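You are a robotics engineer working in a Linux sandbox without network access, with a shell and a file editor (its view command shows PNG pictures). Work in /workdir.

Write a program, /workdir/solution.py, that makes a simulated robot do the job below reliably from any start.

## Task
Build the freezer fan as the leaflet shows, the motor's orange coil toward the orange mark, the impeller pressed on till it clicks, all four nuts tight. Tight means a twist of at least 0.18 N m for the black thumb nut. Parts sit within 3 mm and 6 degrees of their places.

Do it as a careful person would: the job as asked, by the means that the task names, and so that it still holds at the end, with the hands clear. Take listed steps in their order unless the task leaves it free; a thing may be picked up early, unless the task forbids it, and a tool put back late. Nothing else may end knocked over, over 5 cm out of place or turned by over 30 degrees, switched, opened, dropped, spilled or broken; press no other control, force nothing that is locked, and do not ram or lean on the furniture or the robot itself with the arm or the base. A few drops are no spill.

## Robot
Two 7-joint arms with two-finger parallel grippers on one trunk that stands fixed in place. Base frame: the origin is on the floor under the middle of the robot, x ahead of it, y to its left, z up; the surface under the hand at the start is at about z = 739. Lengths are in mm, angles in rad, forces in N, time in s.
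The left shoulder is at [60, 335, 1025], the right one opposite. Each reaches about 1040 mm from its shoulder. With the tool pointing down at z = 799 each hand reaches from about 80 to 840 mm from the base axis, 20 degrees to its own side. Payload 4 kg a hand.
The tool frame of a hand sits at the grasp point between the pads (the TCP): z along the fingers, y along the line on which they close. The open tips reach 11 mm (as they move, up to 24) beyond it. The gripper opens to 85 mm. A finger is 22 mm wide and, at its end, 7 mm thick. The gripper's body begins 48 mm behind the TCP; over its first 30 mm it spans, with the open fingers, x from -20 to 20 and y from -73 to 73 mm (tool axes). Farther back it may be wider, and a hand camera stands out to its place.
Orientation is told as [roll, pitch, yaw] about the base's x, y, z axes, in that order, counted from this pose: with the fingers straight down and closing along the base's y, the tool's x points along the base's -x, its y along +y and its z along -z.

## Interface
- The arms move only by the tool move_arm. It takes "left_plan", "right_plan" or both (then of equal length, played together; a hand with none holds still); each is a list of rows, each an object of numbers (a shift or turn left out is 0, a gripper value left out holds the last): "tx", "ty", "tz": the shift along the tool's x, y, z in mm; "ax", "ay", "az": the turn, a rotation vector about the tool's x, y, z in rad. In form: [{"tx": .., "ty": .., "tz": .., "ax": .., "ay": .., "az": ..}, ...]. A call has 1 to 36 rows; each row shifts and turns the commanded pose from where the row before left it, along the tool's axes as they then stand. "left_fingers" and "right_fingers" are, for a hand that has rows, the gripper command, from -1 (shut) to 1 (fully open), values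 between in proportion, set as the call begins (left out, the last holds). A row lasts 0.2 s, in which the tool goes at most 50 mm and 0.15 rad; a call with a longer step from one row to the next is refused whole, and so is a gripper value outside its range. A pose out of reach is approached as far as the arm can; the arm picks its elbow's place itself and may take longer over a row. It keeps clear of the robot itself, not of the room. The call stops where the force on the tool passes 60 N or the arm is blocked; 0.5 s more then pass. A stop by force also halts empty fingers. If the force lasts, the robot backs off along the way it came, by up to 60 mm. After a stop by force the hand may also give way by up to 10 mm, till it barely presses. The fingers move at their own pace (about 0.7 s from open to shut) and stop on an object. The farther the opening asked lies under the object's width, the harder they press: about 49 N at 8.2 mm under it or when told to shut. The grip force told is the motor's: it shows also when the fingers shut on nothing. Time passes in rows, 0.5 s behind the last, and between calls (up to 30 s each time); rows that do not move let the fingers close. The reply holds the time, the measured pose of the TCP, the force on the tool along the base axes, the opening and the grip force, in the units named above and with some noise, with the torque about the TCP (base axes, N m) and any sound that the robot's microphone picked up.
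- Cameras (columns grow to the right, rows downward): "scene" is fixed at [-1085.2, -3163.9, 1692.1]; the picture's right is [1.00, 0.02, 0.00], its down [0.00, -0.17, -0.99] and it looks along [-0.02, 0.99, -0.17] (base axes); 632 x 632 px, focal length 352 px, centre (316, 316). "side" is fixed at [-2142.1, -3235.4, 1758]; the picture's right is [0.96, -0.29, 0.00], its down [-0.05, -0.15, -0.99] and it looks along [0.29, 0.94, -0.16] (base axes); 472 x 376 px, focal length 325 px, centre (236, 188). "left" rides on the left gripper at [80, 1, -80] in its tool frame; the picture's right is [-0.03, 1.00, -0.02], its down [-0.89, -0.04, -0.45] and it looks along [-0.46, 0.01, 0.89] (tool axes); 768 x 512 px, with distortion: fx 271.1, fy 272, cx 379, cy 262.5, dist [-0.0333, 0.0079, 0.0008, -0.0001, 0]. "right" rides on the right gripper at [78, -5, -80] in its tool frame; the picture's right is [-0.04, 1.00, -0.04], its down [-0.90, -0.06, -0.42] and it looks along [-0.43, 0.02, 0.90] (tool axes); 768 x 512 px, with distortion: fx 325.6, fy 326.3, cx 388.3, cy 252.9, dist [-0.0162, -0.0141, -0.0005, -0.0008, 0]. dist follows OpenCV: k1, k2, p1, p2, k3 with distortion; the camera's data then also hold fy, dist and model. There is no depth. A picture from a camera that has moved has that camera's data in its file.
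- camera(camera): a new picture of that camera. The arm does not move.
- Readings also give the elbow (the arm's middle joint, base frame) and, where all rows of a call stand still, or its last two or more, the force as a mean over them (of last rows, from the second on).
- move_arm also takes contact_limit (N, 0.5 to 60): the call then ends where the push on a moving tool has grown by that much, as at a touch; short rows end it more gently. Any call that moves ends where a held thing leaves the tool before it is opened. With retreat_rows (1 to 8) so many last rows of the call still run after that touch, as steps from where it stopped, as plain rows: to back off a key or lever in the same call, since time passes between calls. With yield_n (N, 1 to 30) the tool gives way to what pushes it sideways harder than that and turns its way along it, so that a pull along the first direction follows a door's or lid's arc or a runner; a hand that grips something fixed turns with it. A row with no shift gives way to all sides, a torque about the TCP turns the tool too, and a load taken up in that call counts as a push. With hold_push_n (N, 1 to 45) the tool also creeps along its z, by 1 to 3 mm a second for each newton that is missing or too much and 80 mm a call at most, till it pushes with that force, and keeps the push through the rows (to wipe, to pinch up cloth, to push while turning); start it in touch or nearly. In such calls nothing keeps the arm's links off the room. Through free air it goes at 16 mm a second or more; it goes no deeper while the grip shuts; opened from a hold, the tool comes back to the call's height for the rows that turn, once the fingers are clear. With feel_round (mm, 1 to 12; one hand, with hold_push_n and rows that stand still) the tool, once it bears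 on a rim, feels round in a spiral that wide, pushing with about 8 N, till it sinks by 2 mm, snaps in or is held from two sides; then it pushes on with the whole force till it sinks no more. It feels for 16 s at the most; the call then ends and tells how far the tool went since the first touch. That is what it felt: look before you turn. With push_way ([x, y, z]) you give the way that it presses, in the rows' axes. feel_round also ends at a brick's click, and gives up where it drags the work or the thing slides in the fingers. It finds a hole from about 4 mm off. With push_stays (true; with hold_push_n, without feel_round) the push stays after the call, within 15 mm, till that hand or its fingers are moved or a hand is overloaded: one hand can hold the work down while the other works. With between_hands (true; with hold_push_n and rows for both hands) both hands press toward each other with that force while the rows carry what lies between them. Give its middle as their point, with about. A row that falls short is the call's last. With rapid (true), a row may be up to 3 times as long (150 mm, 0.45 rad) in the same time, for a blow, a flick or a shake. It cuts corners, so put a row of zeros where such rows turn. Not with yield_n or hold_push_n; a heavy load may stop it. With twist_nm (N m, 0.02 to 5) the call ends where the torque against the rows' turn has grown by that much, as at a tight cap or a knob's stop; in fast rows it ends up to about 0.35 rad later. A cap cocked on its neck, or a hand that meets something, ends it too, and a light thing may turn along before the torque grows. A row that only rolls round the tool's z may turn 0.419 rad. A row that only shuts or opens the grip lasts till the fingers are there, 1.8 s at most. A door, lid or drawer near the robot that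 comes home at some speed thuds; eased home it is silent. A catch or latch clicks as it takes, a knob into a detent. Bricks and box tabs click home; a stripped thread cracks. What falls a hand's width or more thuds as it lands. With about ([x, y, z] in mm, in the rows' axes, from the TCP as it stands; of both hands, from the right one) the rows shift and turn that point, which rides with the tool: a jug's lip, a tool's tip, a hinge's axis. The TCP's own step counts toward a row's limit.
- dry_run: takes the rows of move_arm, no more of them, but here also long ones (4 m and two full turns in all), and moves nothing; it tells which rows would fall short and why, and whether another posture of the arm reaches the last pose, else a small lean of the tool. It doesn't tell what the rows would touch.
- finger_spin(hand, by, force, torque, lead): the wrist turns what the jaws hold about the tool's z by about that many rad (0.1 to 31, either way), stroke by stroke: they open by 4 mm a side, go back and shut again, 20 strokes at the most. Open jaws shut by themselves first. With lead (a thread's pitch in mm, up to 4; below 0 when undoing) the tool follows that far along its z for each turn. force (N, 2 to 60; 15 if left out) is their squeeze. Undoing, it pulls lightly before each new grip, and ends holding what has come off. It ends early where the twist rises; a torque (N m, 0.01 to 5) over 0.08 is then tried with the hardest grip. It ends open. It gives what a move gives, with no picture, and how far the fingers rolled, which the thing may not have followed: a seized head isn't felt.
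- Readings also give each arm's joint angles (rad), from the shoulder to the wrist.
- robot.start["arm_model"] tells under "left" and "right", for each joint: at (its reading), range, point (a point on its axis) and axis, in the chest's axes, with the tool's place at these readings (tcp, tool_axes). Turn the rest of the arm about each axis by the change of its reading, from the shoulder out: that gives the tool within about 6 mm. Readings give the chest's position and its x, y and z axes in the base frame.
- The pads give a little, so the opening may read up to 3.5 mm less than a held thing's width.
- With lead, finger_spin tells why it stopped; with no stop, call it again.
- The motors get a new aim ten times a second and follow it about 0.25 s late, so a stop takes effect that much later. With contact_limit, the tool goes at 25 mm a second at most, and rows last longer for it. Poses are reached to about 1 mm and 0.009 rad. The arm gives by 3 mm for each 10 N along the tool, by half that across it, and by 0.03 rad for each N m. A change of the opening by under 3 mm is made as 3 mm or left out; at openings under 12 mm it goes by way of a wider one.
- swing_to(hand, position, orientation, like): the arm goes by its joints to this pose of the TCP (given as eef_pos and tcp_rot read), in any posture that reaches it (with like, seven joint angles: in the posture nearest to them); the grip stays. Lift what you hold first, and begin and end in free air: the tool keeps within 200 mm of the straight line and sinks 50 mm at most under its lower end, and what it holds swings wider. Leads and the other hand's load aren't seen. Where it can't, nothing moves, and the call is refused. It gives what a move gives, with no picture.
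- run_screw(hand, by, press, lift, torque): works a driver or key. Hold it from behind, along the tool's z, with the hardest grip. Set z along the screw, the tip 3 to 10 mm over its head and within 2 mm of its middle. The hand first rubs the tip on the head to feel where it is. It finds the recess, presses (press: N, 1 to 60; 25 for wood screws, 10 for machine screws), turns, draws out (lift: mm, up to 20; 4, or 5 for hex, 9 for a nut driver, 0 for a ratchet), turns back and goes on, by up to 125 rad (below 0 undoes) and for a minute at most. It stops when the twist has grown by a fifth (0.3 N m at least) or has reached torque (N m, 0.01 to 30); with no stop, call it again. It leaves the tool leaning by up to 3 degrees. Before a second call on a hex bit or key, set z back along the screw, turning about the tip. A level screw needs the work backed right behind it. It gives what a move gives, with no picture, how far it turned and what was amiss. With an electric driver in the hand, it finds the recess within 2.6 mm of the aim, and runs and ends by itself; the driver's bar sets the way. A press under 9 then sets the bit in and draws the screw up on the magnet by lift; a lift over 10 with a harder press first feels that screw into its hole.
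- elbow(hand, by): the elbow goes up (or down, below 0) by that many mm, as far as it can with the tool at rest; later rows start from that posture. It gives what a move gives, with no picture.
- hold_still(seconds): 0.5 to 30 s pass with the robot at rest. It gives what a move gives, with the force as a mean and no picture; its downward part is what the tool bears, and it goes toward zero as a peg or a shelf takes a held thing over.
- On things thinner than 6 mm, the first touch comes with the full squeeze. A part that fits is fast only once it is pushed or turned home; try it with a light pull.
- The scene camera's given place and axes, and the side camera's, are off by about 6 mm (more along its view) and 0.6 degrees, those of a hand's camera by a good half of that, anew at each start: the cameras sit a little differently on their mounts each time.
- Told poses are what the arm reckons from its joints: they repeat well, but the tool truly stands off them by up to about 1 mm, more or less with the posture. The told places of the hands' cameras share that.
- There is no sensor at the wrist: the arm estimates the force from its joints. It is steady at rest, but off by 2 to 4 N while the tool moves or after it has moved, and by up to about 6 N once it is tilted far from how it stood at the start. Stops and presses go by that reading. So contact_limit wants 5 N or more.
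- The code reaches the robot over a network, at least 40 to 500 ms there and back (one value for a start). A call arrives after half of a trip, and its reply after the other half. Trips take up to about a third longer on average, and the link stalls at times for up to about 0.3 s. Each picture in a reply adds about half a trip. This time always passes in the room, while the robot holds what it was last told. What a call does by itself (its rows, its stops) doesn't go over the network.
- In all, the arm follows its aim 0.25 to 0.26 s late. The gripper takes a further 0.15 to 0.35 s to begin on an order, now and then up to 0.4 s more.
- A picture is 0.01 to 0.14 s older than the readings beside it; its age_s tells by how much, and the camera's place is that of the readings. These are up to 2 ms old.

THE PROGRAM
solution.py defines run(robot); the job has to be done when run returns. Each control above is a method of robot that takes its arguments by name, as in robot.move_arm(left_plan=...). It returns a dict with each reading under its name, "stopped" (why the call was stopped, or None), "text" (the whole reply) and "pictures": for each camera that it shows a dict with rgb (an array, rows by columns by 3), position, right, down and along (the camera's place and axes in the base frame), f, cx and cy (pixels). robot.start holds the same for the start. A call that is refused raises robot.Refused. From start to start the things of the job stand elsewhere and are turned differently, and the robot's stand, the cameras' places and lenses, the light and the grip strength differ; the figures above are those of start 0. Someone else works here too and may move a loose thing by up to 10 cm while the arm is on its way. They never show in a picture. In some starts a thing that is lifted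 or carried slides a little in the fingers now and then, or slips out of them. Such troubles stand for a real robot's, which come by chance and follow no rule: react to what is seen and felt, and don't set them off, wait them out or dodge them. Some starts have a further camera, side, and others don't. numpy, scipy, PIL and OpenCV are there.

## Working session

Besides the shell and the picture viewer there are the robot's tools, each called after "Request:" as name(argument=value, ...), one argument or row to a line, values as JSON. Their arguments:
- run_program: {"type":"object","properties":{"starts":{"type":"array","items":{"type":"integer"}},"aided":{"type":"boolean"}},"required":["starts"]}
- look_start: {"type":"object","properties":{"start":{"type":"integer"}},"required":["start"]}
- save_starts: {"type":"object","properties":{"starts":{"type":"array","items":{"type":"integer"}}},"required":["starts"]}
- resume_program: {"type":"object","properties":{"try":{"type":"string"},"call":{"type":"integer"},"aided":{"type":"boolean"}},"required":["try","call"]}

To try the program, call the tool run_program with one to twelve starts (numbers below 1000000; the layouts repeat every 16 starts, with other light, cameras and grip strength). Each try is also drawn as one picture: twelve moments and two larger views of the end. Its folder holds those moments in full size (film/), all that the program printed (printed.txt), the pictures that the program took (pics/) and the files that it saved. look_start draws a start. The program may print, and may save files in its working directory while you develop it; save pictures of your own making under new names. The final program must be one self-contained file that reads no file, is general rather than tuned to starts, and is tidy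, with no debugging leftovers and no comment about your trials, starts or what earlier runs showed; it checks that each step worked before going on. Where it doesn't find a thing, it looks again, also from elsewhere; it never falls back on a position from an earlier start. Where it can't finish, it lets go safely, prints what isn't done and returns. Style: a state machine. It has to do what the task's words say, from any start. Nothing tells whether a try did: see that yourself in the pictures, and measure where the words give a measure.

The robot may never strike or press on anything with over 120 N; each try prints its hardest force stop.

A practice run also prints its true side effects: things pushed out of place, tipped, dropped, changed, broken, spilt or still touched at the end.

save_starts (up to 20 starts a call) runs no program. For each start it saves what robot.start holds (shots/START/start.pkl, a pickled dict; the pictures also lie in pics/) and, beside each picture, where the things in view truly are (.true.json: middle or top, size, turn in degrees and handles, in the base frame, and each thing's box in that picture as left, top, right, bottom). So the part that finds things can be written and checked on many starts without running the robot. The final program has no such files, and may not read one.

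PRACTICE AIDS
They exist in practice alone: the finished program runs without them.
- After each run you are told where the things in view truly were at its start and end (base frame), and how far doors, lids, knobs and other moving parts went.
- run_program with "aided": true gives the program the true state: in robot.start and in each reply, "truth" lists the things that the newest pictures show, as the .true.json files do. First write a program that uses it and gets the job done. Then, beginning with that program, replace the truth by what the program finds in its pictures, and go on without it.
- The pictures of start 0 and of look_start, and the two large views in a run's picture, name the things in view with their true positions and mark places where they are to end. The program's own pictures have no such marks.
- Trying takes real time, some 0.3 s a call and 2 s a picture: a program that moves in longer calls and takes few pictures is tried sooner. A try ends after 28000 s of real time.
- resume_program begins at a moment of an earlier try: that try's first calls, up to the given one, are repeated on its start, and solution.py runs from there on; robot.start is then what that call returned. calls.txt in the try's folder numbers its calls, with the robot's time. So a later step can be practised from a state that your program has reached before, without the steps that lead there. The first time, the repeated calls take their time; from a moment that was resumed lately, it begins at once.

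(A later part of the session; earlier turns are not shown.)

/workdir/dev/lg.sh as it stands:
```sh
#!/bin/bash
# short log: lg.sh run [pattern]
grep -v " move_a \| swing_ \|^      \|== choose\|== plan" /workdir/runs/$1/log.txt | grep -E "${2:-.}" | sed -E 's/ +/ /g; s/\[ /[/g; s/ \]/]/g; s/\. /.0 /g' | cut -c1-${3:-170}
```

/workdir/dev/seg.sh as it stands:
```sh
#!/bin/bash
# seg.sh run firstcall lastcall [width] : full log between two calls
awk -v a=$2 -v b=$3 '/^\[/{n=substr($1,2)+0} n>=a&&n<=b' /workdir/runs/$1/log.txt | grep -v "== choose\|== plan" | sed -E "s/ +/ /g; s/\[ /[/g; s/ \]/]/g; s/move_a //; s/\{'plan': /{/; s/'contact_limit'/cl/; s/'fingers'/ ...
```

View /tmp/m.jpg

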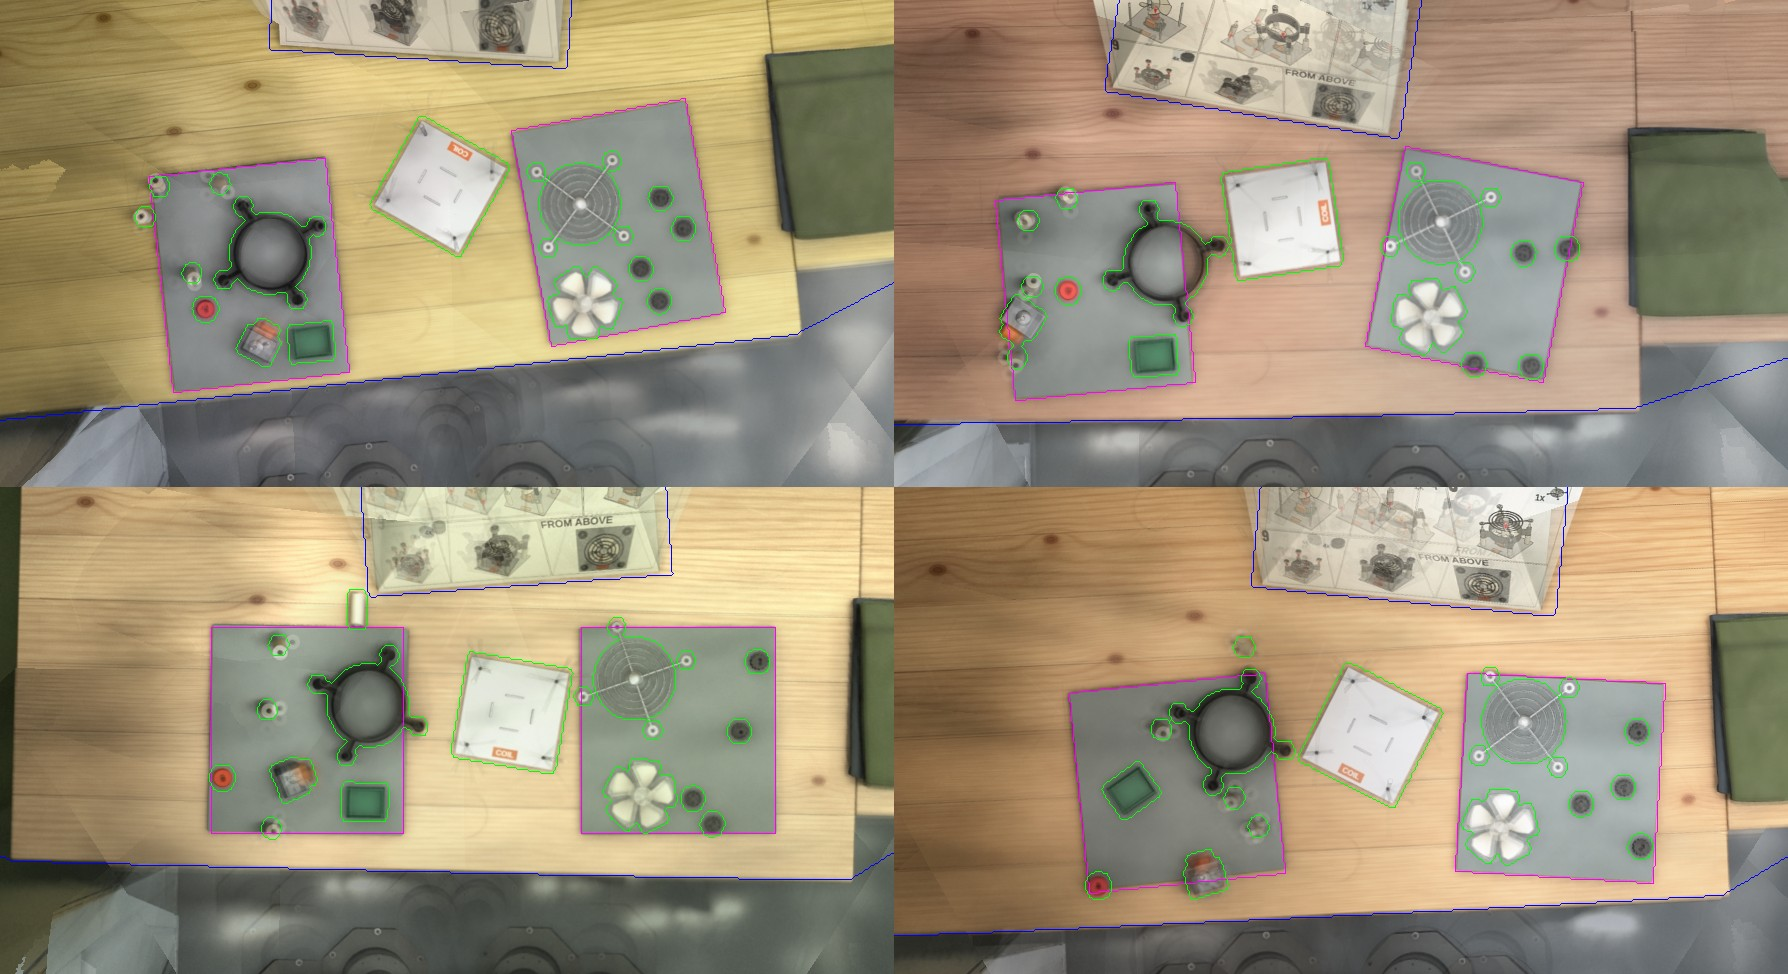

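```bash
cd /workdir && for s in 161 162 163 164; do dev/seg.sh 015_start$s 88 125 150 | grep -E "cl: 12"; done; dev/lg.sh 015_start164 "identify|plan_carry|>>>" 170 | sed -n '4,14p'; n=$(grep "inspect: the left arm" runs/015_start164/log.txt | sed -E 's/^\[([0-9]+).*/\1/'); dev/seg.sh 015_start164 $((n-3)) $((n+1)) 330; grep -A3 "take_stock" runs/015_start164/log.txt | grep cushion | cut -c1-100; echo; dev/seg.sh 015_start175 96 119 170 | grep -v "track\|in_hand"
```

```text
[95 p41] 212.8 l {16 cl: 12} [560.4 20.4 819.9] [0.0 0.002 2.675] F [-0.3 1.1 -0.9] Mz 0.06 w 5.7 49.4
[121 p51] 265.5 l {9 cl: 12} [544.7 13.1 820.4] [-0.002 -0.002 2.88] F [0.5 2.9 3.2] Mz 0.09 w 5.7 49.4
[97 p41] 229.9 l {24 cl: 12} [524.7 115.9 821.4] [0.002 0.004 2.51] F [3.1 1.1 1.8] Mz -0.05 w 5.6 64.7
[94 p41] 236.6 l {12 cl: 12} [548.4 24.3 817.0] [-0.002 0.007 2.499] F [1.4 -0.4 -0.9] Mz -0.03 w 5.2 78.1
[95 p41] 238.3 l {19 cl: 12} [557.2 -23.6 834.4] [-0.003 0.009 2.19] F [2.5 -2.5 -1.2] Mz 0.14 w 5.2 57.3
[121 p51] 314.0 l {8 cl: 12} [542.1 -32.1 833.8] [-0.002 0.003 2.534] F [3.0 0.2 -0.8] Mz 0.17 w 5.2 57.6
[136 p57] identify: cushion [541.4 122.6 770.4] y-91.2 t179.7 moved 4.4 s=0.81 TRUTH d=[-0.5 -1.5 -0.2] y-91.0 t0 (1.8s)
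[136 p57] plan_carry: left cost 6.79 seat False w46.4 load [-13.25 0.0 9.67] lean [44.74 45.] to [543.7 112.0 786.3] y60.0 t90.0 (0.4s)
[142 p58] >>> set_down: the left arm stopped on its way: stopped in row 5 (left hand): the held thing left the tool; the commanded pose is now the measured one
[164 p69] identify: cushion [539.9 123.8 770.6] y-89.3 t179.6 moved 9.0 s=0.81 TRUTH d=[-0.1 -1.3 0.1] y-89.0 t0 (1.9s)
[164 p69] plan_carry: left cost 6.81 seat False w46.4 load [-13.25 0.0 9.67] lean [44.77 45.] to [543.7 112.0 786.3] y60.0 t90.0 (0.3s)
[183 p74] identify: cushion NONE [543.4 111.6 783.6] y-157.6 t90.1 TRUTH d=[-12.3 -20.7 19.6] y60.0 t0 (1.8s)
[183 p74] >>> inspect: the cushion is not where it was seen
[205 p85] identify: cushion [558.6 136.7 770.4] y-120.5 t179.8 moved 7.1 s=0.81 TRUTH d=[-0.4 -1.3 -0.2] y60.0 t0 (2.0s)
[205 p85] plan_carry: left cost 7.06 seat False w46.4 load [-7.49 0.0 13.93] lean [59.86 30.] to [548.3 120.0 786.3] y-120.0 t90.0 (0.4s)
[224 p90] identify: cushion NONE [548.7 120.1 780.9] y98.0 t90.2 TRUTH d=[-18.6 -31.6 16.9] y-120.0 t180 (1.8s)
[224 p90] >>> inspect: the cushion is not where it was seen
[292 p121] 772.3 l {3} [560.8 117.2 814.0] [0.0 -0.67 -3.122] F [0.1 0.1 -0.5] Mz 0.04 w 39.2 8.9
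[293 p121] 774.0 l {9 cl: 5.5} [560.9 117.2 814.1] [0.0 -0.67 -3.122] F [0.1 0.0 -0.6] Mz 0.02 w 39.2 9.0 left hand out of reach approached as far as the arm can: row 1 (row 1: joint 6 at its end (1 is at the shoulder); short by 6.0 mm and 0.035 rad)
[294 p121] 776.9 l {5 f: 0.33} [560.9 117.2 814.1] [0.0 -0.67 -3.122] F [0.1 0.0 -0.4] Mz 0.03 w 56.8 0.0
[294 p121] == inspect
[295 p121] 778.9 l {2} [559.2 117.7 835.4] [0.011 -0.668 -3.127] F [-0.4 -2.4 -1.5] Mz -0.48 w 56.8 0.0 left hand out of reach approached as far as the arm can: row 1 (row 1: joint 6 at its end (1 is at the shoulder); short by 22.0 mm and 0.0 rad)
[295 p121] >>> inspect: the left arm stopped on its way: out of reach
[295 p121] == recover
[296 p121] 780.3 l {2} [557.6 119.0 851.5] [0.008 -0.658 -3.119] F [0.7 -1.2 -1.9] Mz -0.02 w 56.8 0.1 left hand out of reach approached as far as the arm can: row 1 (row 1: joint 6 at its end (1 is at the shoulder); short by 28.0 mm and 0.0 rad)
[296 p121] >>> recover: the left arm stopped on its way: out of reach
[296 p121] == recover
      cushion [562.8 143.9 769.7] y-120.1 t179.1 TRUTH d=[-1.1 -2.  -0.9] y-120.0 t180

[96 p43] identify: cushion [434.3 349.1 751.2] y19.4 t0.2 moved 4.2 s=0.67 TRUTH d=[0.4 1. 1.1] y-161.0 t0
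[96 p43] plan_carry: left cost 0.70 seat True w4.9 load [0. 21.82 24.88] lean [0.23 0.07] to [584.2 9.9 746.8] y-45.6 t0.1
[96 p43] == pick
[97 p43] 210.6 l {20 f: -0.65} [427.6 368.8 801.5] [-0.003 -0.002 -2.807] F [0.2 0.9 0.5] Mz -0.08 w 14.4 0.2
[99 p44] 211.7 l {2} [427.6 368.9 801.8] [-0.004 -0.002 -2.805] F [0.3 0.8 0.5] Mz -0.07 w 14.4 0.0
[100 p44] 214.1 l {9 cl: 7.0} [426.5 369.6 780.7] [-0.003 -0.002 -2.806] F [-1.0 -0.4 2.0] Mz 0.01 w 14.4 0.0
[101 p44] 216.7 l {5 f: -1.0} [426.4 369.7 780.7] [-0.004 -0.002 -2.805] F [-1.1 -0.4 1.9] Mz 0.02 w 4.9 56.9
[101 p44] == bring
[102 p44] 223.3 l {30} [598.7 25.3 809.5] [0.002 -0.002 2.349] F [0.2 0.2 1.0] Mz 0.12 w 4.6 55.8
[103 p45] line_up: off [-0.9 -0.85 31.69]
[104 p45] 225.2 l {4} [597.4 27.7 791.7] [-0.003 0.081 2.367] F [0.1 -0.2 -0.2] Mz 0.26 w 4.6 55.8
[105 p46] line_up: off [-0.57 -0.42 13.94]
[106 p46] 226.8 l {2} [597.7 27.7 784.6] [-0.009 0.073 2.365] F [-0.9 0.0 0.0] Mz 0.11 w 4.6 55.9
[106 p46] == insert
[107 p46] 228.4 l {5 cl: 7.0} [598.1 27.7 782.1] [-0.009 0.068 2.367] F [-0.2 0.2 0.5] Mz 0.21 w 4.6 55.9 row 5: TOUCH
[108 p47] line_up: off [0.24 -0.15 4.02]
[109 p47] 230.1 l {3} [597.8 28.1 789.4] [-0.005 0.077 2.367] F [0.1 0.0 -1.5] Mz 0.0 w 4.6 56.4
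[110 p48] line_up: off [-0.02 0.01 11.46]
[111 p48] 231.7 l {2} [597.5 27.9 785.0] [-0.005 0.075 2.367] F [0.5 0.2 0.5] Mz 0.05 w 4.6 56.4
[112 p48] 233.2 l {5 cl: 7.0} [598.1 28.0 782.2] [-0.005 0.075 2.367] F [0.4 1.4 1.9] Mz 0.26 w 4.6 56.5 row 5: TOUCH
[113 p48] 250.4 l {5 'hold_push_n': 13  'feel_round': 3} [601.8 27.5 781.7] [-0.002 0.077 2.368] F [-1.0 2.0 7.6] Mz 0.17 w 4.6 56.1 the left tool went since the first to
[114 p49] line_up: off [1.06 -0.03 3.66]
[115 p49] 252.2 l {3} [600.8 27.5 785.0] [-0.005 0.078 2.365] F [1.0 1.2 -0.9] Mz 0.1 w 4.6 56.3
[116 p50] line_up: off [-0.79 0.2 6.88]
[117 p50] 253.7 l {2} [600.1 28.2 783.2] [-0.002 0.077 2.403] F [-0.4 -1.3 -0.4] Mz 0.04 w 4.6 55.9
[118 p50] 255.2 l {5 cl: 7.0} [600.3 28.1 782.0] [-0.002 0.077 2.403] F [-0.6 -0.6 0.6] Mz 0.15 w 4.6 56.1 row 4: TOUCH
[119 p50] 272.3 l {5 'hold_push_n': 18  'feel_round': 3} [599.9 23.7 781.7] [-0.005 0.089 2.419] F [2.2 2.2 7.3] Mz 0.16 w 4.6 56.9 the left tool went since the first tou
```

```bash
cd /workdir && ls && wc -l src/*.py dev/* && cat src/a_geometry.py src/b_shapes.py src/c_view.py
```

```text
__pycache__
dev
pics
runs
shots
solution.py
src
start0
truth.py
     125 src/a_geometry.py
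     108 src/b_shapes.py
     128 src/c_view.py
     210 src/d_parts.py
      51 src/e1_stereo.py
      93 src/e2_fit.py
      87 src/e3_bench.py
     132 src/e4_find.py
     196 src/f_arm.py
     112 src/h_space.py
     135 src/i_grasp.py
     181 src/j_scene.py
     105 src/k_plans.py
     154 src/l_worker.py
     279 src/m_job.py
      36 dev/ba0.py
      44 dev/ba1.py
      56 dev/base0.py
       3 dev/build.sh
      12 dev/cam0.py
      42 dev/collect.py
      38 dev/data.py
      48 dev/dense0.py
      69 dev/dims.py
      17 dev/dims2.py
      21 dev/exp1.py
       9 dev/exp2.py
      18 dev/exp3.py
      12 dev/exp4.py
      37 dev/expbase.py
      30 dev/fits.pkl
      25 dev/geo0.py
  140464 dev/geoviews.pkl
     449 dev/head.py
       3 dev/lg.sh
      13 dev/log.py
      10 dev/map.py
      19 dev/mont.py
       0 dev/mounts.pkl
     676 dev/points.pkl
      30 dev/replay.py
       3 dev/seg.sh
       1 dev/show.sh
      19 dev/t_find.py
      25 dev/t_plan.py
      79 dev/wrap.py
  144404 total
"""Builds the freezer fan in the leaflet's order.

The hand cameras are calibrated on the bench's grain, the parts are found by fitting their edges in
several pictures, and a state machine (class Job) then fetches, fits and checks one part after another.
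Lengths are in mm, angles in rad; a pose is a 4 x 4 matrix in the base frame.
"""
import itertools
from collections import namedtuple
from dataclasses import dataclass, field, replace
from functools import cache, cached_property

import cv2
import numpy as np
from scipy import ndimage, sparse
from scipy.optimize import least_squares
from scipy.sparse.csgraph import dijkstra
from scipy.spatial.transform import Rotation

# ---------------------------------------------------------------------------------------- geometry

PI, TAU = np.pi, 2 * np.pi
X, Y, Z = np.eye(3)
DOWN = np.diag([-1.0, 1.0, -1.0])


def norm(v):
    return np.linalg.norm(v, axis=-1)


def dot(a, b):
    return (a * b).sum(-1)


def unit(v):
    return v / np.maximum(norm(v), 1e-9)[..., None]


def wrap(angle):
    return (angle + PI) % TAU - PI


def turn(rotvec):
    return Rotation.from_rotvec(rotvec).as_matrix()


def rotvec_of(matrix):
    return Rotation.from_matrix(matrix[..., :3, :3]).as_rotvec()


def pose_of(position=(0, 0, 0), rotation=None):
    pose = np.eye(4)
    pose[:3, 3] = position
    if rotation is not None:
        pose[:3, :3] = rotation
    return pose


def inverse(pose):
    return pose_of(-pose[:3, 3] @ pose[:3, :3], pose[:3, :3].T)


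def apply(pose, points):
    return points @ pose[:3, :3].T + pose[:3, 3]


def raised(pose, by):
    return pose_of(Z * by) @ pose


def spun(angle):
    return pose_of(rotation=turn(Z * angle))


def swing(source, target):
    """The shortest turn that takes one unit vector to another, as a rotation vector."""
    axis = np.cross(source, target)
    return unit(axis) * np.arctan2(norm(axis), source @ target)


def tilt_of(pose):
    return np.arccos(np.clip(pose[2, 2], -1, 1))


def yaw_of(pose):
    return np.arctan2(pose[1, 0], pose[0, 0])


def polar(radius, angle, z=0.0):
    return np.stack(np.broadcast_arrays(radius * np.cos(angle), radius * np.sin(angle), z), -1)


def blur(image, sigma):
    return cv2.GaussianBlur(np.asarray(image, np.float32), (0, 0), sigma)


def disc(radius):
    size = 2 * int(round(radius)) + 1
    return cv2.getStructuringElement(cv2.MORPH_ELLIPSE, (size, size))


def sample(image, pixels):
    """Bilinear values at an array of pixels with two leading axes; zero outside the image."""
    return cv2.remap(image, np.ascontiguousarray(pixels, np.float32), None, cv2.INTER_LINEAR)


@dataclass
class Grid:
    """Square cells over the ground that the arms can reach; rows run along y, columns along x."""
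    cell: float
    low: tuple = (150.0, -760.0)
    high: tuple = (1150.0, 760.0)

    @property
    def shape(self):
        return tuple(np.ceil(np.subtract(self.high, self.low)[::-1] / self.cell).astype(int))

    def points(self, z):
        rows, columns = np.indices(self.shape)
        return np.dstack([columns * self.cell + self.low[0], rows * self.cell + self.low[1], np.full(self.shape, z)])

    def index(self, points):
        return tuple(np.clip(((points[..., axis] - self.low[axis]) / self.cell + 0.5).astype(np.int32), 0, size - 1)
                     for axis, size in zip((1, 0), self.shape))


# ------------------------------------------------------------------------------------------ shapes


@dataclass
class Solid:
    """A box, or a cylinder about its own z; `hole` is the half size of an opening right through along z."""
    pose: np.ndarray
    half: np.ndarray
    round: bool = False
    hole: np.ndarray = None

    def sized(self, scale):
        return Solid(pose_of(self.pose[:3, 3] * scale, self.pose[:3, :3]), self.half * scale, self.round,
                     None if self.hole is None else self.hole * scale)

    def grown(self, by):
        return Solid(self.pose, np.maximum(self.half + by, 0.1), self.round,
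                     None if self.hole is None else self.hole + (-by, -by, by))

    def _across(self, points, half):
        if self.round:
            return norm(points[..., :2]) - half[0]
        beyond = np.abs(points[..., :2]) - half[:2]
        return norm(np.maximum(beyond, 0)) + np.minimum(beyond.max(-1), 0)

    def distance(self, points):
        local = apply(inverse(self.pose), points)
        across = self._across(local, self.half)
        if self.hole is not None:
            across = np.maximum(across, -self._across(local, self.hole))
        along = np.abs(local[..., 2]) - self.half[2]
        return np.hypot(np.maximum(across, 0), np.maximum(along, 0)) + np.minimum(np.maximum(across, along), 0)

    def _span(self, eye, rays, half):
        low, high = (-half - eye) / rays, (half - eye) / rays
        enter, leave = np.minimum(low, high).max(1), np.maximum(low, high).min(1)
        if self.round:
            flat = (rays[:, :2] ** 2).sum(1)
            middle = -(rays[:, :2] @ eye[:2]) / flat
            reach = np.sqrt(np.maximum(middle ** 2 - (eye[:2] @ eye[:2] - half[0] ** 2) / flat, 0))
            enter, leave = np.maximum(enter, middle - reach), np.minimum(leave, middle + reach)
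        return np.maximum(np.minimum(leave, 1) - np.maximum(enter, 0), 0)

    def crossed(self, eye, points):
        """How much material lies on the way from the eye to each point."""
        rays = (points - eye) @ self.pose[:3, :3] + 1e-7
        eye = apply(inverse(self.pose), eye)
        share = self._span(eye, rays, self.half)
        if self.hole is not None:
            share = share - self._span(eye, rays, self.hole)
        return share * norm(rays)

    def cloud(self, step):
        """Points on the surface, about `step` apart."""
        def spread(half):
            return np.linspace(-half, half, int(np.ceil(2 * half / step)) + 1)
        if self.round:
            inner = 0.0 if self.hole is None else self.hole[0]
            radii = (inner + self.half[0]) / 2 + spread((self.half[0] - inner) / 2)
            points = np.vstack([polar(r, np.linspace(0, TAU, int(TAU * r / step) + 3)[1:], z)
                                for r in radii for z in spread(self.half[2])])
        else:
            points = np.array(list(itertools.product(*map(spread, self.half))))
        points = apply(self.pose, points)
        return points[np.abs(self.distance(points)) < 0.01]


def block(half_x, half_y, low, high, at=(0, 0), yaw=0.0, hole=None):
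    half = np.array([half_x, half_y, (high - low) / 2])
    pose = pose_of((at[0], at[1], (low + high) / 2), turn(Z * yaw))
    return Solid(pose, half, False, np.array([*hole, half[2]]) if hole else None)


def tube(radius, low, high, at=(0, 0), bore=0.0):
    solid = block(radius, radius, low, high, at, hole=(bore, bore) if bore else None)
    solid.round = True
    return solid


def line(corners, closed=False, step=2.5, radius=0.0):
    """Edge samples (point, direction, radius) along a polyline; with a radius, both outlines of a rod."""
    corners = np.array(corners, float)
    rows = []
    for a, b in list(zip(corners, np.roll(corners, -1, 0)))[:None if closed else -1]:
        count = max(1, round(float(norm(b - a)) / step))
        for share, side in itertools.product((np.arange(count) + 0.5) / count, sorted({radius, -radius})):
            rows.append([*(a + share * (b - a)), *unit(b - a), side])
    return np.array(rows)


def circle(size, z, at=(0, 0), count=32, radius=0.0):
    angles = np.arange(count) * TAU / count
    rows = np.hstack([polar(size, angles, z) + (at[0], at[1], 0), polar(1.0, angles + PI / 2)])
    return np.vstack([np.c_[rows, np.full(count, side)] for side in sorted({radius, -radius})])


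def rod(radius, low, high, at=(0, 0), step=2.5):
    return line([(at[0], at[1], low), (at[0], at[1], high)], step=step, radius=radius)


def corners_of(half_x, half_y, at=(0, 0)):
    return np.array([(1, 1), (-1, 1), (-1, -1), (1, -1)]) * (half_x, half_y) + at


def frame(half_x, half_y, z, at=(0, 0), step=2.5):
    return line([(*corner, z) for corner in corners_of(half_x, half_y, at)], True, step)


# ---------------------------------------------------------------------------------------- pictures


@dataclass(eq=False)
class Mount:
    """How a hand camera truly stands against its told pose; all its pictures share this."""
    error: np.ndarray = field(default_factory=pose_of)


class View:
    """One picture of a hand camera, with the poses of the camera and of the hand that took it."""

    def __init__(self, picture, mount, told, tool, opening):
        self.rgb = np.ascontiguousarray(picture["rgb"], np.uint8)
        self.focal = np.array([picture["f"], picture.get("fy", picture["f"])], float)
        self.centre = np.array([picture["cx"], picture["cy"]], float)
        self.dist = np.array(picture.get("dist", np.zeros(5)), float)
        self.mount, self.told, self.tool, self.opening = mount, told, tool, opening

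    @property
    def pose(self):
        return self.told @ self.mount.error

    @property
    def eye(self):
        return self.pose[:3, 3]

    def project(self, points):
        local = (points - self.eye) @ self.pose[:3, :3]
        depth = np.maximum(local[..., 2], 1.0)
        x, y = local[..., 0] / depth, local[..., 1] / depth
        k1, k2, p1, p2, k3 = self.dist
        r2 = x * x + y * y
        gain = 1 + r2 * (k1 + r2 * (k2 + r2 * k3))
        flat = np.stack([x * gain + 2 * p1 * x * y + p2 * (r2 + 2 * x * x),
                         y * gain + 2 * p2 * x * y + p1 * (r2 + 2 * y * y)], -1)
        faithful = (depth > 10) & (r2 < 3.0) & (1 + r2 * (3 * k1 + 5 * k2 * r2) > 0.7)
        return np.where(faithful[..., None], flat * self.focal + self.centre, -99.0)

    def gains(self, points):
        """The pixels by which each point's image moves for a mm along x, y and z."""
        return 10 * (self.project(points[:, None] + 0.1 * np.eye(3)) - self.project(points)[:, None]).transpose(0, 2, 1)

    def rays(self, pixels):
        """Directions through the pixels, in the camera's own axes."""
        matrix = np.array([[self.focal[0], 0, self.centre[0]], [0, self.focal[1], self.centre[1]], [0, 0, 1]])
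        flat = cv2.undistortPointsIter(np.asarray(pixels, float).reshape(-1, 1, 2), matrix, self.dist,
                                       None, None, (cv2.TERM_CRITERIA_COUNT, 20, 0))[:, 0]
        return np.c_[flat, np.ones(len(flat))]

    def framed(self, pixels):
        return ((pixels > 4) & (pixels < np.array(self.rgb.shape[1::-1]) - 5)).all(-1)

    @cached_property
    def unhidden(self):
        """A mask of the pixels that the hand itself does not cover."""
        height, width = self.rgb.shape[:2]
        pixels = np.dstack(np.meshgrid(np.arange(1.5, width, 4), np.arange(1.5, height, 4)))
        camera = inverse(self.tool) @ self.pose
        ends = apply(camera, 300 * self.rays(pixels))
        hidden = sum(solid.crossed(camera[:3, 3], ends) for solid in finger_solids(self.opening, 1.2))
        return cv2.resize(np.uint8(hidden < 0.01).reshape(pixels.shape[:2]), (width, height))

    def shows(self, points):
        """Which points lie in the picture and not behind the hand."""
        pixels = self.project(points)
        framed = self.framed(pixels)
        columns, rows = np.moveaxis(np.where(framed[..., None], pixels + 0.5, 0).astype(int), -1, 0)
        return framed & (self.unhidden[rows, columns] > 0)

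    @cached_property
    def slopes(self):
        smooth = blur(self.rgb, 0.8)
        return [cv2.Sobel(smooth, -1, *order, scale=1 / 8) for order in ((1, 0), (0, 1))]

    @cached_property
    def faint(self):
        """The slope under which an edge is hardly told from the grain."""
        across, down = self.slopes
        return 1.0 + 2.0 * float(np.sqrt(np.percentile((across ** 2 + down ** 2).sum(2)[::4, ::4], 40)))

    @cached_property
    def grain(self):
        """For each pixel the doubled angle of its edge, as cosine and sine times the edge's clearness."""
        across, down = self.slopes
        xx, yy, xy = (across ** 2).sum(2), (down ** 2).sum(2), (across * down).sum(2)
        total = xx + yy + 0.3 * blur(xx + yy, 2.0) + (1.5 * self.faint) ** 2
        return np.dstack([(xx - yy) / total, 2 * xy / total]).astype(np.float32)

    def tint(self, colour):
        """How much of a colour each pixel has; only differences within a picture mean anything."""
        red, green, blue = cv2.split(np.log(blur(self.rgb, 0.7) + 15))
        if colour == "wiry":
            return 5 * blur(np.minimum(np.abs(green - blur(green, 2.5)), 0.12), 4)
        return {"white": blue, "black": -green, "green": green - np.maximum(red, blue), "orange": red - green,
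                "grey": blue - red}[colour]

    def edges_across(self, pixels, normals, span):
        """The edges met along each normal: their offsets in pixels and their clearness (0 where there is none)."""
        offsets = np.arange(-span, span + 0.1, 0.5)
        spots = pixels[:, None] + normals[:, None] * offsets[:, None]
        across, down = (sample(slope, spots) for slope in self.slopes)
        nx, ny = normals[:, :1, None], normals[:, 1:, None]
        slope, askew = norm(across * nx + down * ny), norm(down * nx - across * ny)
        before, here, after = slope[:, :-4], slope[:, 2:-2], slope[:, 4:]
        peak = (here > slope[:, 1:-3]) & (here >= slope[:, 3:-1]) & (here > before) & (here > after)
        shift = 0.5 * (after - before) / np.maximum(2 * here - before - after, 1e-6)
        clear = here ** 2 / (here ** 2 + 9 * askew[:, 2:-2] ** 2 + self.faint ** 2)
        rank = np.sqrt(here / (slope.max(1, keepdims=True) + 1e-6))
        return offsets[2:-2] + np.where(peak, shift, 0), np.where(peak, clear * clear * rank, 0)


def tip_reach(opening):
    """How far the finger tips stand out beyond the TCP; the fingers swing on links 55 mm long."""
    return 24.6 - 55 + np.sqrt(55 ** 2 - (opening / 2 - 6.3) ** 2)


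def finger_solids(opening, margin=0.0):
    """Pads, their backs, the links above them and the gripper's body, in the tool's frame."""
    tip, pad, solids = tip_reach(opening), opening / 2, []
    for half_x, inner, outer, low, high in ((11, pad, pad + 7, -38, 0), (7.5, pad + 7, pad + 10, -38, -3),
                                            (7.5, pad + 7, pad + 14, -38, -12), (14, pad, pad + 24, -56, -36),
                                            (19.5, pad, pad + 20, -62, -38), (20, 10.5, min(pad + 42, 73), -80, -56)):
        solids += [block(half_x + margin, (outer - inner) / 2 + margin, tip + low, tip + high + margin,
                         (0, side * (inner + outer) / 2)) for side in (1, -1)]
    return solids + [block(20, 73, -90, -48), tube(39, -150, -75)]
```

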